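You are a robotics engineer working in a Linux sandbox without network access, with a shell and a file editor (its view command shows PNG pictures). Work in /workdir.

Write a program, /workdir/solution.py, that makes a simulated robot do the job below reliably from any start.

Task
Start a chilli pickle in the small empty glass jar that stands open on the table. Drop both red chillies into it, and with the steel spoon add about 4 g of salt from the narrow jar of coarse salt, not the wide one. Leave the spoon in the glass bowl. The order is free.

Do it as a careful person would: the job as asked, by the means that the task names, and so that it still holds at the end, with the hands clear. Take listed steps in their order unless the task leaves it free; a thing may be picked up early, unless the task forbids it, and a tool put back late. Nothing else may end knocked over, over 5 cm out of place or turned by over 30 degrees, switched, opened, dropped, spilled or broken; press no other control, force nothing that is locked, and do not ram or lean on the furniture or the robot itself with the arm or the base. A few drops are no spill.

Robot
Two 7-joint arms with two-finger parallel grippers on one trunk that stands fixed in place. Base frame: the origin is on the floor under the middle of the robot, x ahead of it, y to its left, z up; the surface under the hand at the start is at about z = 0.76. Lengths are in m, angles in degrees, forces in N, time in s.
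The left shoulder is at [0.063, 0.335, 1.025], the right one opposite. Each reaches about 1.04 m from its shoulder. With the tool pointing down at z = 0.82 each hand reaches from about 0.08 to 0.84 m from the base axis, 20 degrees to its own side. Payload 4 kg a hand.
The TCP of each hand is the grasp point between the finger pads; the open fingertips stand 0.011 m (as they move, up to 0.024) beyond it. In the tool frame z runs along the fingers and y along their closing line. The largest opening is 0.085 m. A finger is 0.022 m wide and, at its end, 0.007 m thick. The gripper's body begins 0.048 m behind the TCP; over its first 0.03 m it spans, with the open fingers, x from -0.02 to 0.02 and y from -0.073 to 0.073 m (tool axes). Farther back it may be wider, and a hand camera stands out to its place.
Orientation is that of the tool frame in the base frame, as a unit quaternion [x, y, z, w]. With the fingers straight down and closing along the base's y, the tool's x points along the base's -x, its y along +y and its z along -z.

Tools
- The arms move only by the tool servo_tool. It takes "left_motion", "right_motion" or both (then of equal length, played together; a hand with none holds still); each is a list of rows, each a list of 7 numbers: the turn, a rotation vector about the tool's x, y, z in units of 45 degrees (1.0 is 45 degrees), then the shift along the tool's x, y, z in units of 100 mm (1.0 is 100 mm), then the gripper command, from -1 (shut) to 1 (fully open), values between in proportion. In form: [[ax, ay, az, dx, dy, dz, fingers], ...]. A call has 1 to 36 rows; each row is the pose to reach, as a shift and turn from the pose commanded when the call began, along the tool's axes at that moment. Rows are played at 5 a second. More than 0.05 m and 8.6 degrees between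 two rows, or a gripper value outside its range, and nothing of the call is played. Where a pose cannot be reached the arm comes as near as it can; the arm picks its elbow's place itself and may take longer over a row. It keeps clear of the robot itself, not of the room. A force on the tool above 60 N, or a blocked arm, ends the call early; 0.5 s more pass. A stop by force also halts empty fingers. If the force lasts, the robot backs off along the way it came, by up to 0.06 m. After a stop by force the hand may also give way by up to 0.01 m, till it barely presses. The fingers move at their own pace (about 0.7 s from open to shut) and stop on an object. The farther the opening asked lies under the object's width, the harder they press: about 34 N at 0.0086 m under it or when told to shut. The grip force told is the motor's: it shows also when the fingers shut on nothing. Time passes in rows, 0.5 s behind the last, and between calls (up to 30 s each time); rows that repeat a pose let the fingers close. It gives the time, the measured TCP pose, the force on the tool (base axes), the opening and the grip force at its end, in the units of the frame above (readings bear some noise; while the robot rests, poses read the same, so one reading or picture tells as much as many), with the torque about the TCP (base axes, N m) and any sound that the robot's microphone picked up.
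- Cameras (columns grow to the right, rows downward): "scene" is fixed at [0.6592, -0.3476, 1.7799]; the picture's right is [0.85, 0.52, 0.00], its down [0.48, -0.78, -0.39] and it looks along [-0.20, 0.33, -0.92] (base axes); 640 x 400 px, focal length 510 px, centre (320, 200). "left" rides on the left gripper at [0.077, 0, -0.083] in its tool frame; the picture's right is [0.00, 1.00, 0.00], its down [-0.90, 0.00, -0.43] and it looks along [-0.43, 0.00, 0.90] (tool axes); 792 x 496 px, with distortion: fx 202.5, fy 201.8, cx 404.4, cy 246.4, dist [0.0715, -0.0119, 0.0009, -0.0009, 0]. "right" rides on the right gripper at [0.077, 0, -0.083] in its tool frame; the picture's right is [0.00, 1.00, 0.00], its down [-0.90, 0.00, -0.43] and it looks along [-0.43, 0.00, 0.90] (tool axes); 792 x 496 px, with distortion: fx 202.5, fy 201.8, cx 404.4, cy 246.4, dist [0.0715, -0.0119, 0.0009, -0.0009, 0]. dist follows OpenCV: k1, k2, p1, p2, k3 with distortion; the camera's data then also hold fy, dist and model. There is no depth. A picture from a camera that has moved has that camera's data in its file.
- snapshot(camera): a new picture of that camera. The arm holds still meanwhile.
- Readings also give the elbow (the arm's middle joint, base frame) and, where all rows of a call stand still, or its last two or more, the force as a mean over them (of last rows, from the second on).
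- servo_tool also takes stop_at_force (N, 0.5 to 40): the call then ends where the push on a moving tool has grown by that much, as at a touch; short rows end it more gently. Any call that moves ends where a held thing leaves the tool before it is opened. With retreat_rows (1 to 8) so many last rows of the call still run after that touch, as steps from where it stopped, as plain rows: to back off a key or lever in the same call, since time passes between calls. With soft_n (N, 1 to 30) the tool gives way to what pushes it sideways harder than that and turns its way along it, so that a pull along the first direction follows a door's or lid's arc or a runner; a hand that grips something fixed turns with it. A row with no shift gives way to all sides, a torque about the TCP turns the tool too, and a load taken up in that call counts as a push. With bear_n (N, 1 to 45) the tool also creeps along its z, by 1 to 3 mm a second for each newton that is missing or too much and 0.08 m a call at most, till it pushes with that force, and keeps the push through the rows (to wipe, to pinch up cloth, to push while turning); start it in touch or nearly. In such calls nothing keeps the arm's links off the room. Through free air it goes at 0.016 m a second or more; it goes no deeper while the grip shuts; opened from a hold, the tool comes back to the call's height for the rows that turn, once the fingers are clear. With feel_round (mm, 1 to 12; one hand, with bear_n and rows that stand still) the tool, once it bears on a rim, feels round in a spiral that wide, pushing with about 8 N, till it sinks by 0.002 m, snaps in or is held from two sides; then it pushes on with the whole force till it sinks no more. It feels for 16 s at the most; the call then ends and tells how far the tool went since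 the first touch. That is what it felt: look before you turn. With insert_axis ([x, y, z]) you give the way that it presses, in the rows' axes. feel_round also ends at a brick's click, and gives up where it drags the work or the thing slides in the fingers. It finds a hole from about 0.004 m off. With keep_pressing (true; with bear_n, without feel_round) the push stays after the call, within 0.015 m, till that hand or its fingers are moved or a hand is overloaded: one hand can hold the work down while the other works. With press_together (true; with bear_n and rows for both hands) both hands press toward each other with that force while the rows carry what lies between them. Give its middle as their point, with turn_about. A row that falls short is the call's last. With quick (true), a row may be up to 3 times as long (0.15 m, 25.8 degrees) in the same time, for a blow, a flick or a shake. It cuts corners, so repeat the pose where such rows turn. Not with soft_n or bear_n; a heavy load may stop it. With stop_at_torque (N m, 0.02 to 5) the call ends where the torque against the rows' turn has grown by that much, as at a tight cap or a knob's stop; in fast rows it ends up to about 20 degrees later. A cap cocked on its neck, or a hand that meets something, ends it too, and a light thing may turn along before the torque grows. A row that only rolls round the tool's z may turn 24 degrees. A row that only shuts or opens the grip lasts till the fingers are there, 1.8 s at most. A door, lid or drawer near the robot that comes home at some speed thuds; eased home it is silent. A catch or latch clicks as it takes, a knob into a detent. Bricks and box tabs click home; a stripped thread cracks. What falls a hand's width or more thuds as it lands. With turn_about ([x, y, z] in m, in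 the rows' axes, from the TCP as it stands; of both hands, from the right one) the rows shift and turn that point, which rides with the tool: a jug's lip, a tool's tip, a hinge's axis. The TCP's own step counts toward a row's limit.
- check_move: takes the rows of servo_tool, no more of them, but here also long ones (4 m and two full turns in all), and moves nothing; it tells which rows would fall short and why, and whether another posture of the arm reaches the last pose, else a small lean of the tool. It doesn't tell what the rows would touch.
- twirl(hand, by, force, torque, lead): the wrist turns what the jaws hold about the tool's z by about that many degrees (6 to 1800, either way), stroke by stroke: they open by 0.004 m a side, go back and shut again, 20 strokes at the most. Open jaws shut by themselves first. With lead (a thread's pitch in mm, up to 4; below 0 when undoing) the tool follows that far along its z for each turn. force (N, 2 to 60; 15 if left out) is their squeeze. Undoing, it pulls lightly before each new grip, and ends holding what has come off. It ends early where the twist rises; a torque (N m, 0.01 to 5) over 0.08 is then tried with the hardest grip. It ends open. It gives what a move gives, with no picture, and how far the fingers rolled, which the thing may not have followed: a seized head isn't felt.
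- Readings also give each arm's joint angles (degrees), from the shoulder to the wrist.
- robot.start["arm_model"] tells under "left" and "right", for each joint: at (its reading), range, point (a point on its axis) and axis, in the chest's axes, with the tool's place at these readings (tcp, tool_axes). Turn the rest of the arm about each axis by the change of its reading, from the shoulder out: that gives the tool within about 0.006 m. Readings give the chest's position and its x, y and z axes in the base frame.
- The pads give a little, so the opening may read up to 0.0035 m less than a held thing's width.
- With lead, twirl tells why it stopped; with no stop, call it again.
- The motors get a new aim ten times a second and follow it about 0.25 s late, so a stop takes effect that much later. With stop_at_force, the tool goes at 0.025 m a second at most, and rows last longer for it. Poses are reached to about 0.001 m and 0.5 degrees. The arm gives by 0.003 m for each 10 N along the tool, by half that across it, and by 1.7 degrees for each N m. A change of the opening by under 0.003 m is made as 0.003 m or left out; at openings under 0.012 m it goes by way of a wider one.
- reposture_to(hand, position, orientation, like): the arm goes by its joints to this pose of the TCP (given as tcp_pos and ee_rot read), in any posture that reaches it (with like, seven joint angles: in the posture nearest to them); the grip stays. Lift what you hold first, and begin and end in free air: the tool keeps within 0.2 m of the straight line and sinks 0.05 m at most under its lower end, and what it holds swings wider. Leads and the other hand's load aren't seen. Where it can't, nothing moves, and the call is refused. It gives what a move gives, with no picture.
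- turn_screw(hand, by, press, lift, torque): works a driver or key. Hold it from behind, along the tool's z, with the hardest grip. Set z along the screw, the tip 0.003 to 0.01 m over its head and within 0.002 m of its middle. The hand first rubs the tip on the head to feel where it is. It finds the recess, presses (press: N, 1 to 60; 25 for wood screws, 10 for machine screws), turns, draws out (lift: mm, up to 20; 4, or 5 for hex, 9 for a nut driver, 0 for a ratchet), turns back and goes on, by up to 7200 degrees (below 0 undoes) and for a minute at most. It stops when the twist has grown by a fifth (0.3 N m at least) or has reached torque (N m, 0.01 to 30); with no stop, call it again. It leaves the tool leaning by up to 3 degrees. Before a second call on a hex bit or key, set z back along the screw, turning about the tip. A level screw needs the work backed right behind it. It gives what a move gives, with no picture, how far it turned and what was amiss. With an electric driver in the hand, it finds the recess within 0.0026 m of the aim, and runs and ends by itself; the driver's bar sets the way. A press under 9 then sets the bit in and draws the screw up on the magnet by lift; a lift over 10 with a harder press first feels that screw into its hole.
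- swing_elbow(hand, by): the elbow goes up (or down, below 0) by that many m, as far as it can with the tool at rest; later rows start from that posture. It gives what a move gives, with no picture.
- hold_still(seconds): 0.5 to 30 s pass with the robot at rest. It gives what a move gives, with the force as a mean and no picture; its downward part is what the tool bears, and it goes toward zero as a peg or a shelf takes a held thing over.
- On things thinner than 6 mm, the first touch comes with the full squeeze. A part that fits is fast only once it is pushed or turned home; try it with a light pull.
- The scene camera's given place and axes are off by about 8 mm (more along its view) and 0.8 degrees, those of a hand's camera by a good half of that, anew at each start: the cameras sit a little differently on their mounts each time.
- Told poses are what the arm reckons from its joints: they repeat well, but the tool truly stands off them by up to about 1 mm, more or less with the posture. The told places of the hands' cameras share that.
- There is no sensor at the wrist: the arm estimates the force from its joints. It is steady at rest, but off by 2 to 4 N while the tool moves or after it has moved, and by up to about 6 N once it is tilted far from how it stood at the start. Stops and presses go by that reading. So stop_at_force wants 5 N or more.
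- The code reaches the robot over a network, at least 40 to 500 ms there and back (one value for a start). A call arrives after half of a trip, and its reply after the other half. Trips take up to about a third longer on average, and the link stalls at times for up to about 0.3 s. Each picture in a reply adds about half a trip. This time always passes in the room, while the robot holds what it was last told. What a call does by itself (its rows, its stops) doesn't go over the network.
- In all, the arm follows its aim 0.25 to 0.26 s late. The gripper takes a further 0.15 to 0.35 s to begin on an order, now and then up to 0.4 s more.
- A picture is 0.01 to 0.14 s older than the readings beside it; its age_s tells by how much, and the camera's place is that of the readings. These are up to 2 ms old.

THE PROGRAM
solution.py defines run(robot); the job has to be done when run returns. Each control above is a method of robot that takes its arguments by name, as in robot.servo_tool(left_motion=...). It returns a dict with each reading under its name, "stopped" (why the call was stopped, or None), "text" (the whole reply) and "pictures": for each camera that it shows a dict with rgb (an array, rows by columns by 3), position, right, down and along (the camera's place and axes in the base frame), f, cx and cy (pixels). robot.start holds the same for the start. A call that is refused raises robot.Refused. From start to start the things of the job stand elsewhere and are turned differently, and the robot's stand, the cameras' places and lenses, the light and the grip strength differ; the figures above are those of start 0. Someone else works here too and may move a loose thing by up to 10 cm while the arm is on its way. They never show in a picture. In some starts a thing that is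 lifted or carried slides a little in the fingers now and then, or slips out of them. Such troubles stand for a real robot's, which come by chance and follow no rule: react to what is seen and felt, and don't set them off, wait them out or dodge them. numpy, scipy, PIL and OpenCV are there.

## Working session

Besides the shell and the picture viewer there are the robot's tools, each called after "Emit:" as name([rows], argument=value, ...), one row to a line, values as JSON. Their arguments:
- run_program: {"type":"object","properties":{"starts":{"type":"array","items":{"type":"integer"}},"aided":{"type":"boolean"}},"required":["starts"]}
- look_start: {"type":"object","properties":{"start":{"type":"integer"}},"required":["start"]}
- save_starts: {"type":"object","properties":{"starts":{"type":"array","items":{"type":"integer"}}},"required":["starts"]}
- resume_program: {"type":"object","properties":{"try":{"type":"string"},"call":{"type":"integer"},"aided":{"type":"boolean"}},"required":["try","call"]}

Start 0 reads:
time_s: 0.0
left_tcp_pos: [0.3609, 0.1061, 1.1468]
left_ee_rot: [0.001, 1.0, 0.0, 0.001]
left_contact_force: [0.0, 0.0, 0.0]
left_ft_torque: [0.0, 0.0, 0.0]
left_gripper_width: 0.0851
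left_finger_force: 0.0
left_joint angles: [30.6, 8.5, -7.2, 78.8, 1.1, 92.6, 142.5]
left_elbow: [0.1161, 0.3031, 1.4411]
right_tcp_pos: [0.3734, -0.2675, 1.1688]
right_ee_rot: [-0.001, 1.0, 0.0, 0.0]
right_contact_force: [0.0, 0.0, 0.0]
right_ft_torque: [0.0, 0.0, 0.0]
right_gripper_width: 0.0851
right_finger_force: 0.0
right_joint angles: [117.8, -24.6, 72.5, 84.6, 24.0, 102.1, 138.6]
right_elbow: [0.148, -0.476, 1.4099]
chest position: [-0.0002, 0.0001, 1.0247]
chest axes: [[1.0, -0.0002, 0.0], [0.0002, 1.0, 0.0], [0.0, 0.0, 1.0]]
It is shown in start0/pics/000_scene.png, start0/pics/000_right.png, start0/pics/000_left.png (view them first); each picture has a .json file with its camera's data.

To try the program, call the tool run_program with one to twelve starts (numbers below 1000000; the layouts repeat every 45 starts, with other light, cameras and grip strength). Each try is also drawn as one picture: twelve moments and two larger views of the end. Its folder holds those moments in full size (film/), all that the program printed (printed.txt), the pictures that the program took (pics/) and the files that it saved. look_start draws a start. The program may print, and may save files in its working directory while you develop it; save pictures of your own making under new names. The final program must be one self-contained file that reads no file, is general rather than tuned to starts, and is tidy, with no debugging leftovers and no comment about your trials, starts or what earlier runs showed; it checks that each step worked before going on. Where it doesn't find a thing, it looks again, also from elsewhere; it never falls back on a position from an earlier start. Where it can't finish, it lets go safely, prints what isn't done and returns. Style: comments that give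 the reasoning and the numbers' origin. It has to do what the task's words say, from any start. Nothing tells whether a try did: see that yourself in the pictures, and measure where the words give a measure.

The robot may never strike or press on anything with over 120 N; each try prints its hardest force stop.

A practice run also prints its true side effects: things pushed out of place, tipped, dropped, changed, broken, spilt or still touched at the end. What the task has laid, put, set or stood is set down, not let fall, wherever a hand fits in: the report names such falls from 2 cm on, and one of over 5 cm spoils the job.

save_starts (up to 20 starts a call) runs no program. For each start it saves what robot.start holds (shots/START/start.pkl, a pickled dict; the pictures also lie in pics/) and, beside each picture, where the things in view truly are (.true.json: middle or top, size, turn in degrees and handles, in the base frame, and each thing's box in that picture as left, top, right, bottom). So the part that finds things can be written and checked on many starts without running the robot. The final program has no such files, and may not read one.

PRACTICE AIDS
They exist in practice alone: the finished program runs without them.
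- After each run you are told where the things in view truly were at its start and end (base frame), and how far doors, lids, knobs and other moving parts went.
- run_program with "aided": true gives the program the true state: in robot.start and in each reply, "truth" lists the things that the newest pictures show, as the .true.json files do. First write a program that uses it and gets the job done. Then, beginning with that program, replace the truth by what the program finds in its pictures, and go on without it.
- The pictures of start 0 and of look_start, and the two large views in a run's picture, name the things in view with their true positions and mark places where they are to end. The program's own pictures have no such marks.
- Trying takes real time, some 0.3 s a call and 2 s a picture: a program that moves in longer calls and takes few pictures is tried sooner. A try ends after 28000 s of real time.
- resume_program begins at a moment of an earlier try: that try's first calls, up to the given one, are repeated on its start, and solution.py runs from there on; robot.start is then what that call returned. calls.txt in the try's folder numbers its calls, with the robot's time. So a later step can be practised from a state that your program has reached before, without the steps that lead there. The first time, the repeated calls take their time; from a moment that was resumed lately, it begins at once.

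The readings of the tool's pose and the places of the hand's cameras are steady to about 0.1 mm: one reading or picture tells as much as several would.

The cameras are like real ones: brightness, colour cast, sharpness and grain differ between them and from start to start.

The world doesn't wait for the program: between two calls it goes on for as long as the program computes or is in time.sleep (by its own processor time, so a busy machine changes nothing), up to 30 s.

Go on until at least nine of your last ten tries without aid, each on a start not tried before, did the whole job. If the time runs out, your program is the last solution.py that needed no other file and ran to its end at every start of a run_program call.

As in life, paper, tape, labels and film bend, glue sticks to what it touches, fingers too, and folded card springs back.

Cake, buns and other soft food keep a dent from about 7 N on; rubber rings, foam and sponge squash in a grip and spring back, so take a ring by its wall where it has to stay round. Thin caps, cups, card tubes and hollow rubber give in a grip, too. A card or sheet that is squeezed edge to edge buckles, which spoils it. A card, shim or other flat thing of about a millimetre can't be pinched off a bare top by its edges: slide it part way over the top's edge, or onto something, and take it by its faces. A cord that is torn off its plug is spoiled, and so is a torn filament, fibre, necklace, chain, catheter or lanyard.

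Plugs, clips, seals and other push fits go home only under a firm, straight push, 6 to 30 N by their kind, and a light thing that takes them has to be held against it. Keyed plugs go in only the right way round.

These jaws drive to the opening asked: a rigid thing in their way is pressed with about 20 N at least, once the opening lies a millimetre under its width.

```bash
cd /workdir; ls -laR . | head -50; cat start0/pics/*.json; nproc; free -g; python3 -c "import cv2, scipy, numpy; print(cv2.__version__, scipy.__version__, numpy.__version__)"; pip list 2>/dev/null
```

```text
.:
total 16
drwxr-xr-x  4 agent agent 4096 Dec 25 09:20 .
drwxr-xr-x 22 root  root  4096 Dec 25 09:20 ..
drwxr-xr-x  2 agent agent 4096 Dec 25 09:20 pics
drwxr-xr-x  3 agent agent 4096 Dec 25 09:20 start0

./pics:
total 8
drwxr-xr-x 2 agent agent 4096 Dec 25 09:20 .
drwxr-xr-x 4 agent agent 4096 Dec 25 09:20 ..

./start0:
total 12
drwxr-xr-x 3 agent agent 4096 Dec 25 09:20 .
drwxr-xr-x 4 agent agent 4096 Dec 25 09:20 ..
drwxr-xr-x 2 agent agent 4096 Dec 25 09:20 pics

./start0/pics:
total 1688
drwxr-xr-x 2 agent agent   4096 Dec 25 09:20 .
drwxr-xr-x 3 agent agent   4096 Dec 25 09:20 ..
-rw-r--r-- 1 agent agent    274 Jan  1  1970 000_left.json
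-rw-r--r-- 1 agent agent 662469 Jan  1  1970 000_left.png
-rw-r--r-- 1 agent agent    276 Jan  1  1970 000_right.json
-rw-r--r-- 1 agent agent 556917 Jan  1  1970 000_right.png
-rw-r--r-- 1 agent agent    197 Jan  1  1970 000_scene.json
-rw-r--r-- 1 agent agent 484638 Jan  1  1970 000_scene.png
{"position": [0.2837, 0.1063, 1.2297], "right": [0.0015, 1.0, -0.0022], "down": [0.901, -0.0003, 0.4338], "along": [0.4338, -0.0026, -0.901], "f": 202.5, "cx": 404.4, "cy": 246.4, "fy": 201.8, "dist": [0.0715, -0.0119, 0.0009, -0.0009, 0], "model": "radial", "age_s": 0.049}{"position": [0.2964, -0.2681, 1.2518], "right": [-0.0024, 1.0, -0.0009], "down": [0.9018, 0.0026, 0.4322], "along": [0.4322, 0.0002, -0.9018], "f": 202.5, "cx": 404.4, "cy": 246.4, "fy": 201.8, "dist": [0.0715, -0.0119, 0.0009, -0.0009, 0], "model": "radial", "age_s": 0.026}{"position": [0.6592, -0.3476, 1.7799], "right": [0.8523, 0.523, 0.0], "down": [0.4815, -0.7847, -0.3905], "along": [-0.2042, 0.3329, -0.9206], "f": 510.3, "cx": 320.0, "cy": 200.0, "age_s": 0.034}2
               total        used        free      shared  buff/cache   available
Mem:               3           0           3           0           0           3
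Swap:              0           0           0
4.12.0 1.16.1 2.3.5
```

View /workdir/start0/pics/000_scene.png

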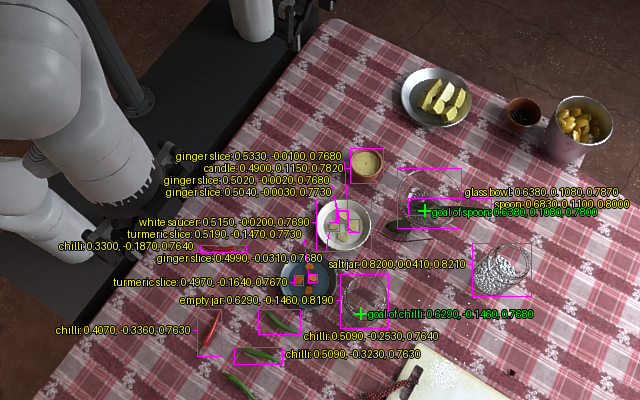

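View /workdir/start0/pics/000_left.png

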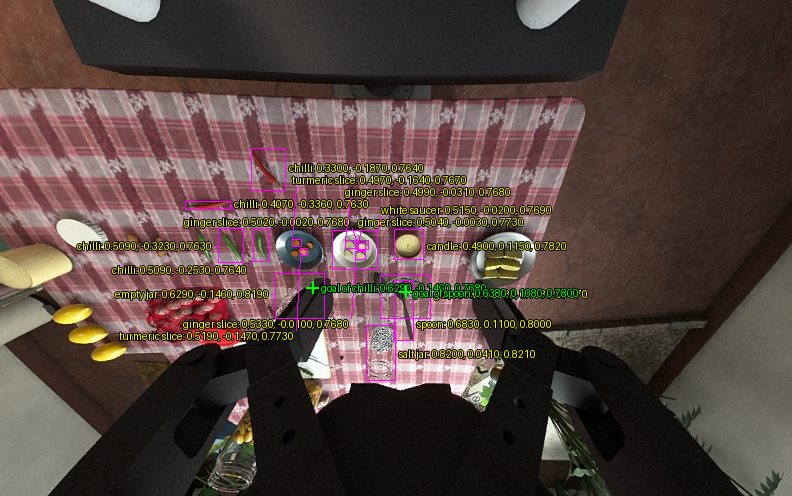

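View /workdir/start0/pics/000_right.png

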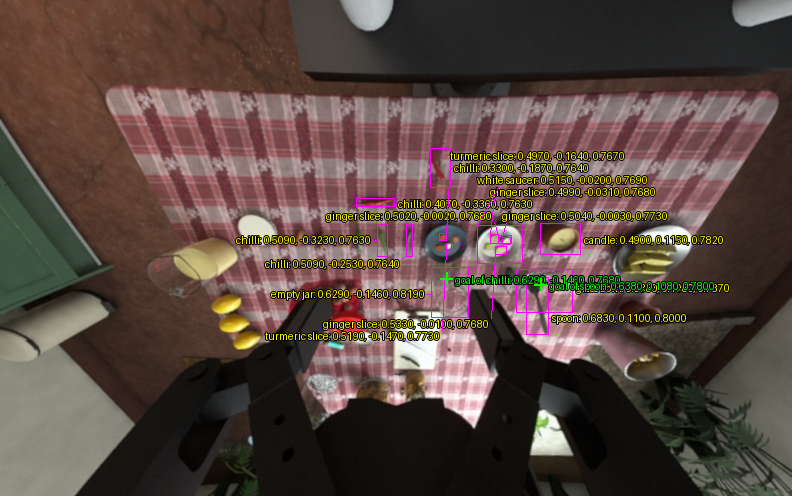

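Emit:
save_starts(starts=[0,1,2,3,4,5,6,7,8,9,10,11,12,13,14,15,16,17,18,19])

```text
shots/0: start.pkl, pics/000_scene.true.json, pics/000_right.true.json, pics/000_left.true.json
shots/1: start.pkl, pics/000_scene.true.json, pics/000_right.true.json, pics/000_left.true.json
shots/2: start.pkl, pics/000_scene.true.json, pics/000_right.true.json, pics/000_left.true.json
shots/3: start.pkl, pics/000_scene.true.json, pics/000_right.true.json, pics/000_left.true.json
shots/4: start.pkl, pics/000_scene.true.json, pics/000_right.true.json, pics/000_left.true.json
shots/5: start.pkl, pics/000_scene.true.json, pics/000_right.true.json, pics/000_left.true.json
shots/6: start.pkl, pics/000_scene.true.json, pics/000_right.true.json, pics/000_left.true.json
shots/7: start.pkl, pics/000_scene.true.json, pics/000_right.true.json, pics/000_left.true.json
shots/8: start.pkl, pics/000_scene.true.json, pics/000_right.true.json, pics/000_left.true.json
shots/9: start.pkl, pics/000_scene.true.json, pics/000_right.true.json, pics/000_left.true.json
shots/10: start.pkl, pics/000_scene.true.json, pics/000_right.true.json, pics/000_left.true.json
shots/11: start.pkl, pics/000_scene.true.json, pics/000_right.true.json, pics/000_left.true.json
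shots/12: start.pkl, pics/000_scene.true.json, pics/000_right.true.json, pics/000_left.true.json
shots/13: start.pkl, pics/000_scene.true.json, pics/000_right.true.json, pics/000_left.true.json
shots/14: start.pkl, pics/000_scene.true.json, pics/000_right.true.json, pics/000_left.true.json
shots/15: start.pkl, pics/000_scene.true.json, pics/000_right.true.json, pics/000_left.true.json
shots/16: start.pkl, pics/000_scene.true.json, pics/000_right.true.json, pics/000_left.true.json
shots/17: start.pkl, pics/000_scene.true.json, pics/000_right.true.json, pics/000_left.true.json
shots/18: start.pkl, pics/000_scene.true.json, pics/000_right.true.json, pics/000_left.true.json
shots/19: start.pkl, pics/000_scene.true.json, pics/000_right.true.json, pics/000_left.true.json
```

```bash
cd /workdir; ls -R shots/0; cat shots/0/pics/000_scene.true.json; python3 -c "
import pickle
d=pickle.load(open('shots/0/start.pkl','rb'))
for k,v in d.items():
    if k=='pictures':
        for c,p in v.items(): print(c,{a:(b if a!='rgb' else b.shape) for a,b in p.items()})
    else: print(k,repr(v))
"
```

```text
shots/0:
pics
start.pkl

shots/0/pics:
000_left.json
000_left.png
000_left.true.json
000_right.json
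000_right.png
000_right.true.json
000_scene.json
000_scene.png
000_scene.true.json
{"time_s": 0.0, "things": [{"name": "chilli", "centre": [0.407, -0.336, 0.763], "size": [0.02, 0.094, 0.01], "yaw": -3.0, "tilt": 41, "foot_top_z": [0.749, 0.778], "box": [197, 309, 221, 356]}, {"name": "empty jar", "centre": [0.629, -0.146, 0.819], "size": [0.08, 0.08, 0.118], "yaw": -7.0, "tilt": 0, "foot_top_z": [0.76, 0.878], "box": [340, 274, 388, 328]}, {"name": "chilli", "centre": [0.33, -0.187, 0.764], "size": [0.02, 0.094, 0.01], "yaw": 115.0, "tilt": 15, "foot_top_z": [0.753, 0.774], "box": [200, 245, 246, 252]}, {"name": "spoon", "centre": [0.683, 0.11, 0.8], "size": [0.168, 0.037, 0.014], "yaw": 13.0, "tilt": 25, "foot_top_z": [0.757, 0.843], "box": [408, 198, 491, 215]}, {"name": "salt jar", "centre": [0.82, 0.041, 0.821], "size": [0.076, 0.076, 0.123], "yaw": 2.0, "tilt": 0, "foot_top_z": [0.76, 0.883], "box": [472, 243, 531, 296]}, {"name": "glass bowl", "centre": [0.638, 0.108, 0.787], "size": [0.129, 0.127, 0.053], "yaw": -90.0, "tilt": 0, "foot_top_z": [0.76, 0.813], "box": [397, 168, 461, 228]}, {"name": "candle", "centre": [0.49, 0.115, 0.782], "size": [0.068, 0.066, 0.044], "yaw": -90.0, "tilt": 0, "foot_top_z": [0.76, 0.804], "box": [350, 148, 383, 183]}, {"name": "ginger slice", "centre": [0.504, -0.003, 0.773], "size": [0.019, 0.019, 0.006], "yaw": -170.0, "tilt": 5, "foot_top_z": [0.769, 0.777], "box": [338, 211, 347, 221]}, {"name": "ginger slice", "centre": [0.502, -0.002, 0.768], "size": [0.029, 0.023, 0.007], "yaw": -90.0, "tilt": 0, "foot_top_z": [0.764, 0.771], "box": [336, 210, 348, 223]}, {"name": "chilli", "centre": [0.509, -0.253, 0.764], "size": [0.016, 0.094, 0.01], "yaw": -90.0, "tilt": 14, "foot_top_z": [0.755, 0.774], "box": [258, 309, 300, 334]}, {"name":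 "ginger slice", "centre": [0.499, -0.031, 0.768], "size": [0.019, 0.022, 0.009], "yaw": -20.0, "tilt": 0, "foot_top_z": [0.764, 0.773], "box": [329, 222, 339, 231]}, {"name": "chilli", "centre": [0.509, -0.323, 0.763], "size": [0.024, 0.094, 0.01], "yaw": -95.0, "tilt": 45, "foot_top_z": [0.744, 0.782], "box": [234, 347, 282, 364]}, {"name": "white saucer", "centre": [0.515, -0.02, 0.769], "size": [0.112, 0.109, 0.018], "yaw": -90.0, "tilt": 0, "foot_top_z": [0.76, 0.778], "box": [316, 199, 371, 251]}, {"name": "ginger slice", "centre": [0.533, -0.01, 0.768], "size": [0.027, 0.022, 0.007], "yaw": 120.0, "tilt": 0, "foot_top_z": [0.764, 0.771], "box": [348, 219, 359, 232]}, {"name": "turmeric slice", "centre": [0.497, -0.164, 0.767], "size": [0.017, 0.019, 0.007], "yaw": 50.0, "tilt": 0, "foot_top_z": [0.764, 0.771], "box": [294, 275, 303, 285]}, {"name": "turmeric slice", "centre": [0.519, -0.147, 0.773], "size": [0.017, 0.014, 0.006], "yaw": -170.0, "tilt": 7, "foot_top_z": [0.769, 0.777], "box": [308, 274, 317, 282]}]}stopped None
text 'time_s: 0.0\nleft_tcp_pos: [0.3609, 0.1061, 1.1468]\nleft_ee_rot: [0.001, 1.0, 0.0, 0.001]\nleft_contact_force: [0.0, 0.0, 0.0]\nleft_ft_torque: [0.0, 0.0, 0.0]\nleft_gripper_width: 0.0851\nleft_finger_force: 0.0\nleft_joint angles: [30.6, 8.5, -7.2, 78.8, 1.1, 92.6, 142.5]\nleft_elbow: [0.1161, 0.3031, 1.4411]\nright_tcp_pos: [0.3734, -0.2675, 1.1688]\nright_ee_rot: [-0.001, 1.0, 0.0, 0.0]\nright_contact_force: [0.0, 0.0, 0.0]\nright_ft_torque: [0.0, 0.0, 0.0]\nright_gripper_width: 0.0851\nright_finger_force: 0.0\nright_joint angles: [117.8, -24.6, 72.5, 84.6, 24.0, 102.1, 138.6]\nright_elbow: [0.148, -0.476, 1.4099]\nchest position: [-0.0002, 0.0001, 1.0247]\nchest axes: [[1.0, -0.0002, 0.0], [0.0002, 1.0, 0.0], [0.0, 0.0, 1.0]]'
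time_s 0.0
left_tcp_pos [0.3609, 0.1061, 1.1468]
left_ee_rot [0.001, 1.0, 0.0, 0.001]
left_contact_force [0.0, 0.0, 0.0]
left_ft_torque [0.0, 0.0, 0.0]
left_gripper_width 0.0851
left_finger_force 0.0
left_joint angles [30.6, 8.5, -7.2, 78.8, 1.1, 92.6, 142.5]
left_elbow [0.1161, 0.3031, 1.4411]
right_tcp_pos [0.3734, -0.2675, 1.1688]
right_ee_rot [-0.001, 1.0, 0.0, 0.0]
right_contact_force [0.0, 0.0, 0.0]
right_ft_torque [0.0, 0.0, 0.0]
right_gripper_width 0.0851
right_finger_force 0.0
right_joint angles [117.8, -24.6, 72.5, 84.6, 24.0, 102.1, 138.6]
right_elbow [0.148, -0.476, 1.4099]
chest position [-0.0002, 0.0001, 1.0247]
chest axes [[1.0, -0.0002, 0.0], [0.0002, 1.0, 0.0], [0.0, 0.0, 1.0]]
scene {'position': array([ 0.6592, -0.3476,  1.7799]), 'right': array([0.8523, 0.523 , 0.    ]), 'down': array([ 0.4815, -0.7847, -0.3905]), 'along': array([-0.2042,  0.3329, -0.9206]), 'f': 510.3, 'cx': 320.0, 'cy': 200.0, 'age_s': 0.034, 'rgb': (400, 640, 3)}
right {'position': array([ 0.2964, -0.2681,  1.2518]), 'right': array([-2.4e-03,  1.0e+00, -9.0e-04]), 'down': array([0.9018, 0.0026, 0.4322]), 'along': array([ 4.322e-01,  2.000e-04, -9.018e-01]), 'f': 202.5, 'cx': 404.4, 'cy': 246.4, 'fy': 201.8, 'dist': array([ 0.0715, -0.0119,  0.0009, -0.0009,  0.    ]), 'model': 'radial', 'age_s': 0.026, 'rgb': (496, 792, 3)}
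left {'position': array([0.2837, 0.1063, 1.2297]), 'right': array([ 0.0015,  1.    , -0.0022]), 'down': array([ 9.010e-01, -3.000e-04,  4.338e-01]), 'along': array([ 0.4338, -0.0026, -0.901 ]), 'f': 202.5, 'cx': 404.4, 'cy': 246.4, 'fy': 201.8, 'dist': array([ 0.0715, -0.0119,  0.0009, -0.0009,  0.    ]), 'model': 'radial', 'age_s': 0.049, 'rgb': (496, 792, 3)}
arm_model {'left': {'at': [30.6, 8.49, -7.16, 78.8, 1.1, 92.64, 142.47], 'range': [[-175.0, 175.0], [-126.0, 126.0], [-175.0, 175.0], [2.0, 145.0], [-175.0, 175.0], [-117.0, 117.0], [-175.0, 175.0]], 'point': [[0.06, 0.33, -0.1284], [0.0627, 0.3346, 0.0], [0.0927, 0.3243, 0.2081], [0.1156, 0.3034, 0.4163], [0.2765, 0.1713, 0.4265], [0.3602, 0.1066, 0.4316], [0.3605, 0.1063, 0.2642]], 'axis': [[0.0, 0.0, -1.0], [0.509, 0.8608, 0.0], [0.1271, -0.0752, 0.989], [0.6112, 0.7913, -0.0184], [0.791, -0.6098, 0.0484], [0.6105, 0.792, 0.0008], [0.0023, -0.0008, -1.0]], 'slides': [False, False, False, False, False, False, False], 'tcp': [0.3608, 0.1062, 0.1221], 'tool_axes': [[-1.0, 0.0018, -0.0023], [0.0018, 1.0, -0.0008], [0.0023, -0.0008, -1.0]]}, 'right': {'at': [117.75, -24.62, 72.52, 84.6, 23.96, 102.1, 138.6], 'range': [[-175.0, 175.0], [-126.0, 126.0], [-175.0, 175.0], [2.0, 145.0], [-175.0, 175.0], [-117.0, 117.0], [-175.0, 175.0]], 'point': [[0.06, -0.33, -0.1284], [0.0648, -0.3275, 0.0], [0.1112, -0.4021, 0.1913], [0.1477, -0.4756, 0.385], [0.2961, -0.3366, 0.4314], [0.3735, -0.2678, 0.4536], [0.3734, -0.2676, 0.2862]], 'axis': [[0.0, 0.0, 1.0], [-0.885, -0.4656, 0.0], [-0.194, 0.3687, -0.9091], [-0.6696, 0.6275, 0.3973], [-0.732, -0.6481, -0.2101], [-0.6629, 0.7487, 0.0003], [-0.0003, -0.0006, 1.0]], 'slides': [False, False, False, False, False, False, False], 'tcp': [0.3735, -0.2675, 0.1441], 'tool_axes': [[-1.0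, -0.0021, -0.0003], [-0.0021, 1.0, 0.0006], [0.0003, 0.0006, -1.0]]}}
```

Emit:
save_starts(starts=[20,21,22,23,24,25,26,27,28,29])

```text
shots/20: start.pkl, pics/000_scene.true.json, pics/000_right.true.json, pics/000_left.true.json
shots/21: start.pkl, pics/000_scene.true.json, pics/000_right.true.json, pics/000_left.true.json
shots/22: start.pkl, pics/000_scene.true.json, pics/000_right.true.json, pics/000_left.true.json
shots/23: start.pkl, pics/000_scene.true.json, pics/000_right.true.json, pics/000_left.true.json
shots/24: start.pkl, pics/000_scene.true.json, pics/000_right.true.json, pics/000_left.true.json
shots/25: start.pkl, pics/000_scene.true.json, pics/000_right.true.json, pics/000_left.true.json
shots/26: start.pkl, pics/000_scene.true.json, pics/000_right.true.json, pics/000_left.true.json
shots/27: start.pkl, pics/000_scene.true.json, pics/000_right.true.json, pics/000_left.true.json
shots/28: start.pkl, pics/000_scene.true.json, pics/000_right.true.json, pics/000_left.true.json
shots/29: start.pkl, pics/000_scene.true.json, pics/000_right.true.json, pics/000_left.true.json
```

```bash
cd /workdir; mkdir -p dev view; cat > dev/mont.py <<'E'
import sys,pickle,numpy as np,cv2
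def load(s): return pickle.load(open(f'/workdir/shots/{s}/start.pkl','rb'))
def mont(ims,cols):
    h,w=ims[0].shape[:2]
    while len(ims)%cols: ims.append(np.zeros_like(ims[0]))
    return np.vstack([np.hstack(ims[i:i+cols]) for i in range(0,len(ims),cols)])
if __name__=='__main__':
    cam=sys.argv[1]; ss=[int(x) for x in sys.argv[3:]]
    ims=[]
    for s in ss:
        im=load(s)['pictures'][cam]['rgb'][:,:,::-1].copy()
        cv2.putText(im,str(s),(5,25),0,0.9,(0,255,255),2); ims.append(im)
    cv2.imwrite(sys.argv[2],mont(ims,3 if cam=='scene' else 2))
E
python3 dev/mont.py scene view/a.png 0 1 2 3 4 5 6 7 8
python3 - <<'E'
import json
for s in range(30):
    th={}
    for c in ['scene','left','right']:
        for t in json.load(open(f'/workdir/shots/{s}/pics/000_{c}.true.json'))['things']:
            th[(t['name'],tuple(t['centre']))]=t
    print(s)
    for t in th.values():
        if 'slice' in t['name'] or 'saucer' in t['name']: continue
        if s<4: print('   ',t['name'],t['centre'],t['size'],t['yaw'],t['tilt'],t['foot_top_z'])
E
```

```text
0
    chilli [0.407, -0.336, 0.763] [0.02, 0.094, 0.01] -3.0 41 [0.749, 0.778]
    empty jar [0.629, -0.146, 0.819] [0.08, 0.08, 0.118] -7.0 0 [0.76, 0.878]
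    chilli [0.33, -0.187, 0.764] [0.02, 0.094, 0.01] 115.0 15 [0.753, 0.774]
    spoon [0.683, 0.11, 0.8] [0.168, 0.037, 0.014] 13.0 25 [0.757, 0.843]
    salt jar [0.82, 0.041, 0.821] [0.076, 0.076, 0.123] 2.0 0 [0.76, 0.883]
    glass bowl [0.638, 0.108, 0.787] [0.129, 0.127, 0.053] -90.0 0 [0.76, 0.813]
    candle [0.49, 0.115, 0.782] [0.068, 0.066, 0.044] -90.0 0 [0.76, 0.804]
    chilli [0.509, -0.253, 0.764] [0.016, 0.094, 0.01] -90.0 14 [0.755, 0.774]
    chilli [0.509, -0.323, 0.763] [0.024, 0.094, 0.01] -95.0 45 [0.744, 0.782]
1
    chilli [0.246, -0.189, 0.763] [0.02, 0.094, 0.01] -167.0 41 [0.749, 0.778]
    empty jar [0.725, -0.021, 0.819] [0.08, 0.08, 0.118] 24.0 0 [0.76, 0.878]
    chilli [0.318, -0.356, 0.764] [0.02, 0.094, 0.01] -32.0 15 [0.753, 0.774]
    spoon [0.683, 0.16, 0.8] [0.168, 0.037, 0.014] 13.0 25 [0.757, 0.843]
    salt jar [0.791, 0.277, 0.821] [0.076, 0.076, 0.123] -130.0 0 [0.76, 0.883]
    glass bowl [0.638, 0.158, 0.787] [0.129, 0.127, 0.053] -90.0 0 [0.76, 0.813]
    chilli [0.509, -0.203, 0.764] [0.016, 0.094, 0.01] -90.0 14 [0.755, 0.774]
    chilli [0.509, -0.273, 0.763] [0.024, 0.094, 0.01] -95.0 45 [0.744, 0.782]
2
    chilli [0.373, -0.046, 0.763] [0.02, 0.094, 0.01] -18.0 41 [0.749, 0.778]
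    empty jar [0.686, -0.063, 0.819] [0.08, 0.08, 0.118] 106.0 0 [0.76, 0.878]
    chilli [0.266, -0.33, 0.764] [0.02, 0.094, 0.01] -121.0 15 [0.753, 0.774]
    spoon [0.683, 0.11, 0.8] [0.168, 0.037, 0.014] 13.0 25 [0.757, 0.843]
    salt jar [0.926, 0.122, 0.821] [0.076, 0.076, 0.123] 40.0 0 [0.76, 0.883]
    glass bowl [0.638, 0.108, 0.787] [0.129, 0.127, 0.053] -90.0 0 [0.76, 0.813]
    candle [0.49, 0.115, 0.782] [0.068, 0.066, 0.044] -90.0 0 [0.76, 0.804]
    chilli [0.509, -0.253, 0.764] [0.016, 0.094, 0.01] -90.0 14 [0.755, 0.774]
3
    chilli [0.395, -0.054, 0.763] [0.02, 0.094, 0.01] 85.0 41 [0.749, 0.778]
    empty jar [0.633, -0.161, 0.819] [0.08, 0.08, 0.118] -79.0 0 [0.76, 0.878]
    chilli [0.263, -0.256, 0.764] [0.02, 0.094, 0.01] -55.0 15 [0.753, 0.774]
    spoon [0.683, 0.16, 0.8] [0.168, 0.037, 0.014] 13.0 25 [0.757, 0.843]
    salt jar [0.83, 0.035, 0.821] [0.076, 0.076, 0.123] -155.0 0 [0.76, 0.883]
    glass bowl [0.638, 0.158, 0.787] [0.129, 0.127, 0.053] -90.0 0 [0.76, 0.813]
    candle [0.49, 0.165, 0.782] [0.068, 0.066, 0.044] -90.0 0 [0.76, 0.804]
    chilli [0.509, -0.203, 0.764] [0.016, 0.094, 0.01] -90.0 14 [0.755, 0.774]
    chilli [0.509, -0.273, 0.763] [0.024, 0.094, 0.01] -95.0 45 [0.744, 0.782]
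    chilli [0.508, -0.335, 0.763] [0.018, 0.094, 0.01] -89.0 29 [0.754, 0.773]
4
5
6
7
8
9
10
11
12
13
14
15
16
17
18
19
20
21
22
23
24
25
26
27
28
29
```

View /workdir/view/a.png

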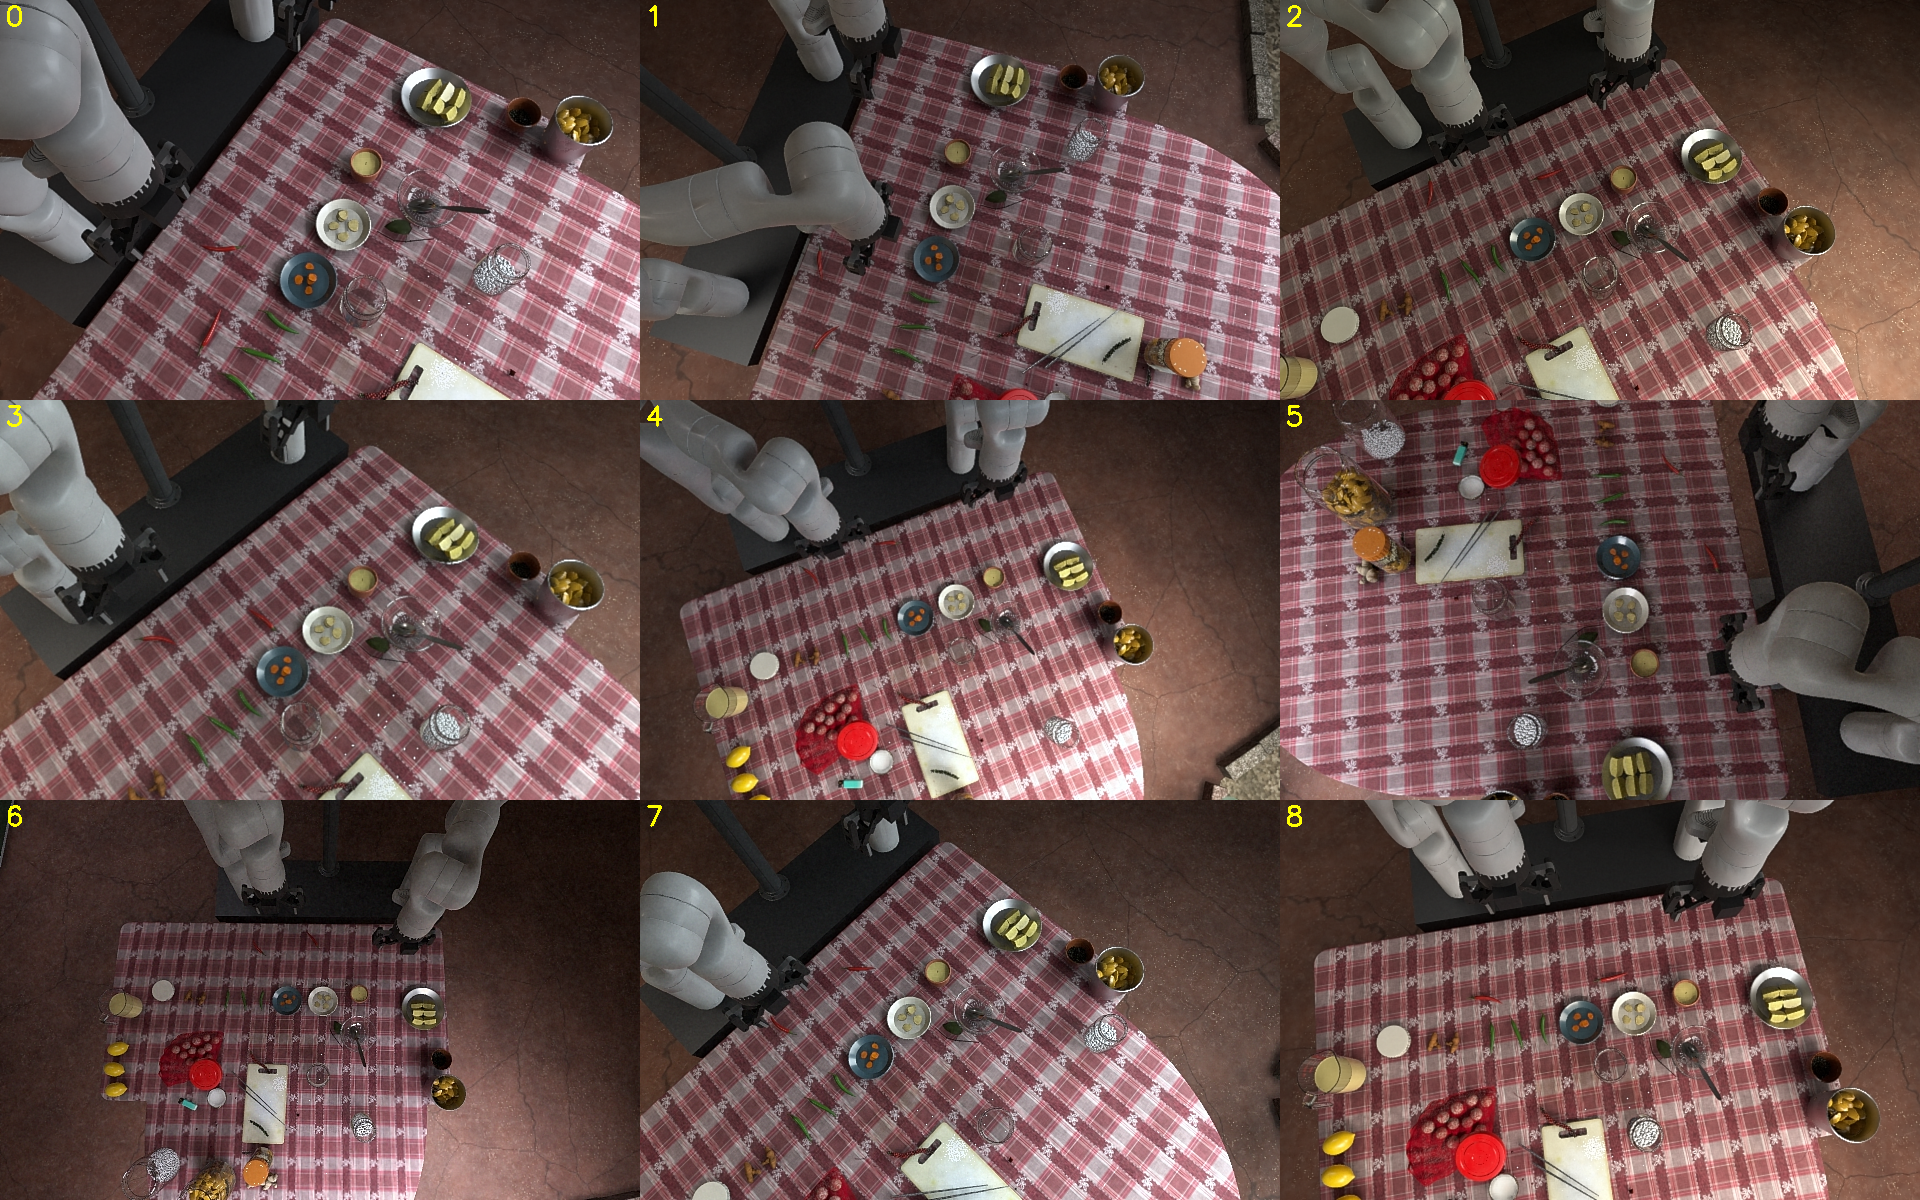

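```bash
cd /workdir; cat > dev/truth.py <<'E'
import json
def truth(s):
    th={}
    for c in ['scene','left','right']:
        for t in json.load(open(f'/workdir/shots/{s}/pics/000_{c}.true.json'))['things']:
            th.setdefault((t['name'],tuple(t['centre'])),t).setdefault('cams',[]).append(c)
    return list(th.values())
E
cd dev; python3 - <<'E'
from truth import *
from mont import load
import numpy as np
names=set()
for s in range(30):
    T=truth(s); d=load(s)
    names|={t['name'] for t in T}
    o=f'{s:2d} '
    for n in ['empty jar','salt jar','glass bowl','spoon']:
        for t in T:
            if t['name']==n: o+=f"{n[:5]} {t['centre']} {t['yaw'] if n=='spoon' else ''} {''.join(c[0] for c in t['cams'])} | "
    for t in T:
        if t['name']=='chilli' and t['size'][0]==0.02: o+=f"{t['centre'][:2]} {t['yaw']} "
    print(o)
print(names)
for s in range(30):
    d=load(s); p=d['pictures']
    print(s,d['left_tcp_pos'],d['left_ee_rot'],d['right_tcp_pos'],d['right_ee_rot'],p['scene']['position'],p['scene']['f'],p['left']['f'],p['right']['f'],d['chest position'])
E
```

```text
 0 empty [0.629, -0.146, 0.819]  slr | salt  [0.82, 0.041, 0.821]  slr | glass [0.638, 0.108, 0.787]  slr | spoon [0.683, 0.11, 0.8] 13.0 slr | [0.407, -0.336] -3.0 [0.33, -0.187] 115.0 
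 1 empty [0.725, -0.021, 0.819]  slr | salt  [0.791, 0.277, 0.821]  slr | glass [0.638, 0.158, 0.787]  slr | spoon [0.683, 0.16, 0.8] 13.0 slr | [0.246, -0.189] -167.0 [0.318, -0.356] -32.0 
 2 empty [0.686, -0.063, 0.819]  slr | salt  [0.926, 0.122, 0.821]  slr | glass [0.638, 0.108, 0.787]  slr | spoon [0.683, 0.11, 0.8] 13.0 slr | [0.373, -0.046] -18.0 [0.266, -0.33] -121.0 
 3 empty [0.633, -0.161, 0.819]  slr | salt  [0.83, 0.035, 0.821]  slr | glass [0.638, 0.158, 0.787]  slr | spoon [0.683, 0.16, 0.8] 13.0 slr | [0.395, -0.054] 85.0 [0.263, -0.256] -55.0 
 4 empty [0.664, 0.085, 0.819]  slr | salt  [0.982, 0.264, 0.821]  slr | glass [0.638, 0.258, 0.787]  slr | spoon [0.683, 0.26, 0.8] 13.0 slr | [0.252, -0.004] 149.0 [0.261, -0.267] -72.0 
 5 empty [0.87, -0.073, 0.819]  slr | salt  [0.818, 0.228, 0.821]  slr | glass [0.688, 0.108, 0.787]  slr | spoon [0.733, 0.11, 0.8] 13.0 slr | [0.331, -0.124] -177.0 [0.391, -0.39] -154.0 
 6 empty [0.783, -0.034, 0.819]  slr | salt  [0.954, 0.12, 0.821]  slr | glass [0.638, 0.108, 0.787]  slr | spoon [0.683, 0.11, 0.8] 13.0 slr | [0.272, -0.059] 114.0 [0.304, -0.275] 122.0 
 7 empty [0.849, -0.075, 0.819]  slr | salt  [0.904, 0.263, 0.821]  slr | glass [0.638, 0.108, 0.787]  slr | spoon [0.683, 0.11, 0.8] 13.0 slr | [0.316, -0.014] -58.0 [0.287, -0.255] 92.0 
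 8 empty [0.635, -0.004, 0.819]  slr | salt  [0.796, 0.047, 0.821]  slr | glass [0.638, 0.208, 0.787]  slr | spoon [0.683, 0.21, 0.8] 13.0 slr | [0.41, 0.039] -6.0 [0.411, -0.291] -23.0 
 9 empty [0.819, 0.101, 0.819]  slr | salt  [0.81, 0.363, 0.821]  slr | glass [0.638, 0.208, 0.787]  slr | spoon [0.683, 0.21, 0.8] 13.0 slr | [0.29, -0.145] -90.0 [0.351, -0.072] 135.0 
10 empty [0.638, -0.052, 0.819]  slr | salt  [0.939, 0.022, 0.821]  slr | glass [0.638, 0.158, 0.787]  slr | spoon [0.683, 0.16, 0.8] 13.0 slr | [0.347, -0.091] -120.0 [0.331, -0.254] 32.0 
11 empty [0.69, -0.06, 0.819]  slr | salt  [0.921, 0.044, 0.821]  slr | glass [0.688, 0.158, 0.787]  slr | spoon [0.733, 0.16, 0.8] 13.0 slr | [0.38, -0.229] -30.0 [0.388, 0.024] 133.0 
12 empty [0.661, -0.008, 0.819]  slr | salt  [1.007, 0.266, 0.821]  slr | glass [0.638, 0.158, 0.787]  slr | spoon [0.683, 0.16, 0.8] 13.0 slr | [0.284, 0.072] -38.0 [0.293, -0.211] -125.0 
13 empty [0.878, 0.015, 0.819]  slr | salt  [0.8, 0.282, 0.821]  slr | glass [0.638, 0.158, 0.787]  slr | spoon [0.683, 0.16, 0.8] 13.0 slr | [0.24, -0.205] 161.0 [0.406, -0.355] -51.0 
14 empty [0.657, -0.029, 0.819]  slr | salt  [0.858, 0.033, 0.821]  slr | glass [0.638, 0.158, 0.787]  slr | spoon [0.683, 0.16, 0.8] 13.0 slr | [0.31, 0.037] 71.0 [0.275, -0.094] 6.0 
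15 empty [0.823, 0.05, 0.819]  slr | salt  [0.842, 0.152, 0.821]  slr | glass [0.638, 0.158, 0.787]  slr | spoon [0.683, 0.16, 0.8] 13.0 slr | [0.353, -0.182] -176.0 [0.39, -0.359] -148.0 
16 empty [0.999, -0.22, 0.819]  slr | salt  [0.982, 0.174, 0.821]  slr | glass [0.842, -0.262, 0.787]  slr | spoon [0.84, -0.217, 0.8] 103.0 slr | [0.981, -0.609] 102.0 [1.193, -0.643] 99.0 
17 empty [0.81, 0.071, 0.819]  slr | salt  [0.855, 0.375, 0.821]  slr | glass [0.638, 0.208, 0.787]  slr | spoon [0.683, 0.21, 0.8] 13.0 slr | [0.36, -0.044] -49.0 [0.25, -0.128] -75.0 
18 empty [0.996, 0.13, 0.819]  slr | salt  [1.008, 0.481, 0.821]  slr | glass [0.764, 0.139, 0.787]  slr | spoon [0.794, 0.172, 0.8] 58.0 slr | [0.618, -0.205] -62.0 [0.835, -0.459] 97.0 
19 empty [0.79, 0.034, 0.819]  slr | salt  [0.74, 0.298, 0.821]  slr | glass [0.638, 0.158, 0.787]  slr | spoon [0.683, 0.16, 0.8] 13.0 slr | [0.383, -0.184] 17.0 [0.357, -0.279] 92.0 
20 empty [0.832, 0.019, 0.819]  slr | salt  [0.97, 0.126, 0.821]  slr | glass [0.688, 0.208, 0.787]  slr | spoon [0.733, 0.21, 0.8] 13.0 slr | [0.441, 0.059] 166.0 [0.319, 0.082] 139.0 
21 empty [0.684, -0.184, 0.819]  slr | salt  [0.847, 0.328, 0.821]  slr | glass [0.688, 0.208, 0.787]  slr | spoon [0.733, 0.21, 0.8] 13.0 slr | [0.413, -0.184] 68.0 [0.299, -0.198] 133.0 
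22 empty [0.675, -0.071, 0.819]  slr | salt  [0.982, 0.15, 0.821]  slr | glass [0.638, 0.158, 0.787]  slr | spoon [0.683, 0.16, 0.8] 13.0 slr | [0.396, 0.069] 24.0 [0.271, -0.136] -11.0 
23 empty [0.792, -0.021, 0.819]  slr | salt  [0.965, 0.308, 0.821]  slr | glass [0.638, 0.158, 0.787]  slr | spoon [0.683, 0.16, 0.8] 13.0 slr | [0.425, -0.104] -167.0 [0.289, -0.267] 60.0 
24 empty [0.669, -0.3, 0.819]  slr | salt  [0.888, 0.102, 0.821]  slr | glass [0.688, 0.108, 0.787]  slr | spoon [0.733, 0.11, 0.8] 13.0 slr | [0.453, -0.027] 143.0 [0.407, -0.448] -145.0 
25 empty [0.992, -0.015, 0.819]  slr | salt  [0.87, 0.256, 0.821]  slr | glass [0.842, -0.162, 0.787]  slr | spoon [0.84, -0.117, 0.8] 103.0 slr | [1.16, -0.54] 140.0 [1.377, -0.496] -66.0 
26 empty [0.636, -0.088, 0.819]  slr | salt  [0.971, 0.038, 0.821]  slr | glass [0.638, 0.158, 0.787]  slr | spoon [0.683, 0.16, 0.8] 13.0 slr | [0.282, -0.27] 26.0 [0.387, -0.23] -71.0 
27 empty [0.653, -0.081, 0.819]  slr | salt  [0.986, 0.108, 0.821]  slr | glass [0.638, 0.158, 0.787]  slr | spoon [0.683, 0.16, 0.8] 13.0 slr | [0.335, -0.294] 95.0 [0.32, -0.121] -88.0 
28 empty [0.644, -0.06, 0.819]  slr | salt  [0.978, 0.25, 0.821]  slr | glass [0.638, 0.158, 0.787]  slr | spoon [0.683, 0.16, 0.8] 13.0 slr | [0.399, 0.081] 116.0 [0.302, -0.256] -81.0 
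29 empty [0.783, 0.048, 0.819]  slr | salt  [0.871, 0.185, 0.821]  slr | glass [0.638, 0.208, 0.787]  slr | spoon [0.683, 0.21, 0.8] 13.0 slr | [0.318, 0.094] -4.0 [0.246, -0.108] 172.0 
{'ginger slice', 'turmeric slice', 'leafy twig', 'spoon', 'clay cup', 'steel plate', 'chilli', 'salt jar', 'white saucer', 'blue saucer', 'candle', 'steel bowl', 'lemon wedge', 'glass bowl', 'empty jar'}
0 [0.3609, 0.1061, 1.1468] [0.001, 1.0, 0.0, 0.001] [0.3734, -0.2675, 1.1688] [-0.001, 1.0, 0.0, 0.0] [ 0.6592 -0.3476  1.7799] 510.3 202.5 202.5 [-0.0002, 0.0001, 1.0247]
1 [0.3529, 0.1299, 1.163] [0.0, 1.0, 0.0, 0.0] [0.4371, -0.1415, 1.12] [0.001, 1.0, 0.001, 0.0] [ 0.617  -0.2569  1.8879] 462.2 202.5 202.5 [-0.0001, 0.0001, 1.025]
2 [0.4431, 0.124, 1.0941] [-0.002, 1.0, 0.0, -0.001] [0.429, -0.1661, 1.1068] [0.001, 1.0, 0.001, 0.001] [ 0.8732 -0.1645  1.8331] 447.4 202.5 202.5 [0.0001, 0.0002, 1.0247]
3 [0.356, 0.1209, 1.1739] [0.0, 1.0, 0.0, 0.0] [0.3927, -0.2381, 1.1715] [0.001, 1.0, 0.0, -0.001] [ 0.783  -0.2576  1.7878] 490.3 202.5 202.5 [0.0, 0.0, 1.0249]
4 [0.3759, 0.2648, 1.141] [0.0, 1.0, 0.0, 0.0] [0.3654, -0.0865, 1.1441] [0.001, 1.0, 0.0, -0.001] [0.7015 0.0295 1.9691] 383.9 202.5 202.5 [0.0, 0.0001, 1.0247]
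5 [0.433, 0.1552, 1.1133] [0.0, 1.0, 0.0, 0.0] [0.3452, -0.1492, 1.1709] [0.0, 1.0, 0.0, 0.0] [0.627  0.1912 1.8411] 446.5 202.5 202.5 [-0.0, -0.0, 1.0249]
6 [0.4252, 0.1745, 1.1415] [0.0, 1.0, 0.0, 0.0] [0.3496, -0.1397, 1.1907] [0.001, 1.0, 0.001, 0.0] [ 0.7025 -0.0193  1.9243] 308.7 202.5 202.5 [-0.0, 0.0001, 1.0248]
7 [0.342, 0.1569, 1.1664] [0.0, 1.0, 0.0, 0.001] [0.4184, -0.1911, 1.0999] [0.0, 1.0, 0.0, 0.0] [ 0.8081 -0.1411  1.8567] 433.8 202.5 202.5 [0.0002, -0.0001, 1.0247]
8 [0.4213, 0.1844, 1.1501] [0.0, 1.0, 0.0, 0.0] [0.3587, -0.1143, 1.1598] [0.0, 1.0, 0.0, 0.0] [ 0.6791 -0.0229  1.7853] 399.4 202.5 202.5 [-0.0001, 0.0, 1.0247]
9 [0.3847, 0.2517, 1.1244] [0.0, 1.0, 0.0, 0.001] [0.4471, -0.1076, 1.0691] [0.0, 1.0, 0.0, 0.0] [0.3859 0.0635 1.9346] 289.4 202.5 202.5 [-0.0001, -0.0, 1.0249]
10 [0.3547, 0.1257, 1.1541] [0.0, 1.0, 0.0, 0.0] [0.3309, -0.1778, 1.193] [0.0, 1.0, 0.0, -0.001] [0.6373 0.082  1.8718] 474.5 202.5 202.5 [-0.0, -0.0001, 1.0248]
11 [0.3367, 0.1695, 1.181] [0.0, 1.0, 0.001, 0.0] [0.4191, -0.1903, 1.1564] [0.0, 1.0, 0.0, 0.001] [ 0.6418 -0.0024  1.8917] 289.0 202.5 202.5 [0.0, -0.0, 1.0248]
12 [0.4067, 0.2138, 1.1486] [0.001, 1.0, 0.0, 0.0] [0.3563, -0.1202, 1.1808] [-0.001, 1.0, -0.001, 0.0] [0.7559 0.1789 1.9438] 293.6 202.5 202.5 [0.0001, -0.0001, 1.0249]
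13 [0.4298, 0.1634, 1.0981] [-0.001, 1.0, -0.001, 0.0] [0.3522, -0.1317, 1.1921] [0.0, 1.0, 0.0, 0.0] [ 0.7165 -0.3093  1.8489] 462.2 202.5 202.5 [-0.0001, -0.0002, 1.0247]
14 [0.4235, 0.1783, 1.1418] [0.001, 1.0, 0.0, -0.001] [0.365, -0.0908, 1.1467] [0.0, 1.0, 0.0, 0.0] [0.8248 0.0664 1.7911] 354.0 202.5 202.5 [-0.0001, 0.0001, 1.0248]
15 [0.4194, 0.1882, 1.154] [0.0, 1.0, 0.0, 0.001] [0.3511, -0.1347, 1.1701] [0.0, 1.0, 0.0, 0.0] [ 0.7508 -0.3163  1.8101] 491.9 202.5 202.5 [0.0, 0.0002, 1.0247]
16 [0.4546, 0.0685, 1.0691] [0.0, 1.0, 0.0, 0.0] [0.273, -0.6073, 1.1958] [0.0, 1.0, 0.001, 0.0] [ 0.4367 -0.169   2.046 ] 456.3 202.5 202.5 [-0.0, 0.0002, 1.0248]
17 [0.3918, 0.2407, 1.1374] [0.001, 1.0, 0.0, 0.0] [0.3608, -0.1063, 1.172] [0.0, 1.0, 0.0, 0.0] [0.5233 0.3017 1.8842] 549.5 202.5 202.5 [-0.0, -0.0001, 1.0248]
18 [0.4182, 0.1919, 1.137] [-0.001, 1.0, -0.001, 0.001] [0.3549, -0.1236, 1.1922] [-0.001, 1.0, 0.0, 0.0] [ 0.9324 -0.198   1.9379] 360.8 202.5 202.5 [-0.0, 0.0001, 1.0247]
19 [0.3934, 0.2386, 1.1339] [0.0, 1.0, 0.0, 0.001] [0.4146, -0.1994, 1.1373] [0.001, 1.0, 0.0, 0.001] [0.5735 0.1788 1.8339] 402.3 202.5 202.5 [-0.0001, 0.0, 1.0249]
20 [0.4137, 0.2013, 1.1356] [0.0, 1.0, 0.0, 0.0] [0.4355, -0.148, 1.0913] [0.0, 1.0, 0.0, 0.0] [0.8621 0.2212 1.7949] 388.7 202.5 202.5 [0.0, 0.0, 1.0248]
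21 [0.3565, 0.1199, 1.1741] [0.0, 1.0, 0.0, 0.0] [0.4352, -0.148, 1.1428] [0.001, 1.0, 0.0, 0.0] [0.373  0.1891 1.8529] 498.6 202.5 202.5 [-0.0, -0.0001, 1.0247]
22 [0.3903, 0.2432, 1.1158] [0.0, 1.0, 0.0, 0.0] [0.4343, -0.1503, 1.1268] [0.0, 1.0, 0.0, 0.0] [0.7424 0.3343 1.8114] 485.1 202.5 202.5 [-0.0002, 0.0001, 1.0248]
23 [0.4215, 0.184, 1.0978] [0.0, 1.0, -0.001, 0.001] [0.4205, -0.1869, 1.1177] [0.001, 1.0, 0.0, 0.0] [0.9362 0.1576 1.8714] 350.7 202.5 202.5 [-0.0, 0.0, 1.0248]
24 [0.372, 0.0572, 1.1559] [0.0, 1.0, 0.0, 0.0] [0.3981, -0.2313, 1.1294] [0.0, 1.0, 0.0, 0.001] [ 0.7225 -0.4145  1.8106] 421.1 202.5 202.5 [-0.0, 0.0, 1.0247]
25 [0.3419, 0.1574, 1.1899] [-0.001, 1.0, 0.0, 0.0] [0.3072, -0.5742, 1.1188] [-0.001, 1.0, 0.0, 0.0] [0.9292 0.0357 2.1264] 342.3 202.5 202.5 [0.0001, -0.0002, 1.0249]
26 [0.3529, 0.1314, 1.1785] [-0.002, 1.0, 0.0, 0.0] [0.4249, -0.1761, 1.0969] [-0.001, 1.0, 0.001, 0.0] [ 0.7858 -0.3413  1.8767] 490.4 202.5 202.5 [0.0, -0.0001, 1.025]
27 [0.4367, 0.1442, 1.0695] [-0.001, 1.0, 0.0, 0.001] [0.3371, -0.1665, 1.1792] [0.001, 1.0, 0.0, -0.001] [ 0.5821 -0.3328  1.912 ] 477.3 202.5 202.5 [0.0002, 0.0001, 1.0248]
28 [0.417, 0.1938, 1.1297] [0.0, 1.0, 0.0, 0.001] [0.3422, -0.1561, 1.1655] [0.0, 1.0, 0.0, 0.0] [ 0.8392 -0.1766  1.8598] 529.3 202.5 202.5 [-0.0, -0.0, 1.0248]
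29 [0.4668, 0.2783, 1.1034] [0.0, 1.0, 0.0, 0.001] [0.3582, -0.1158, 1.1621] [0.001, 1.0, -0.001, 0.0] [0.4814 0.2652 1.8415] 501.6 202.5 202.5 [0.0002, -0.0001, 1.0247]
```

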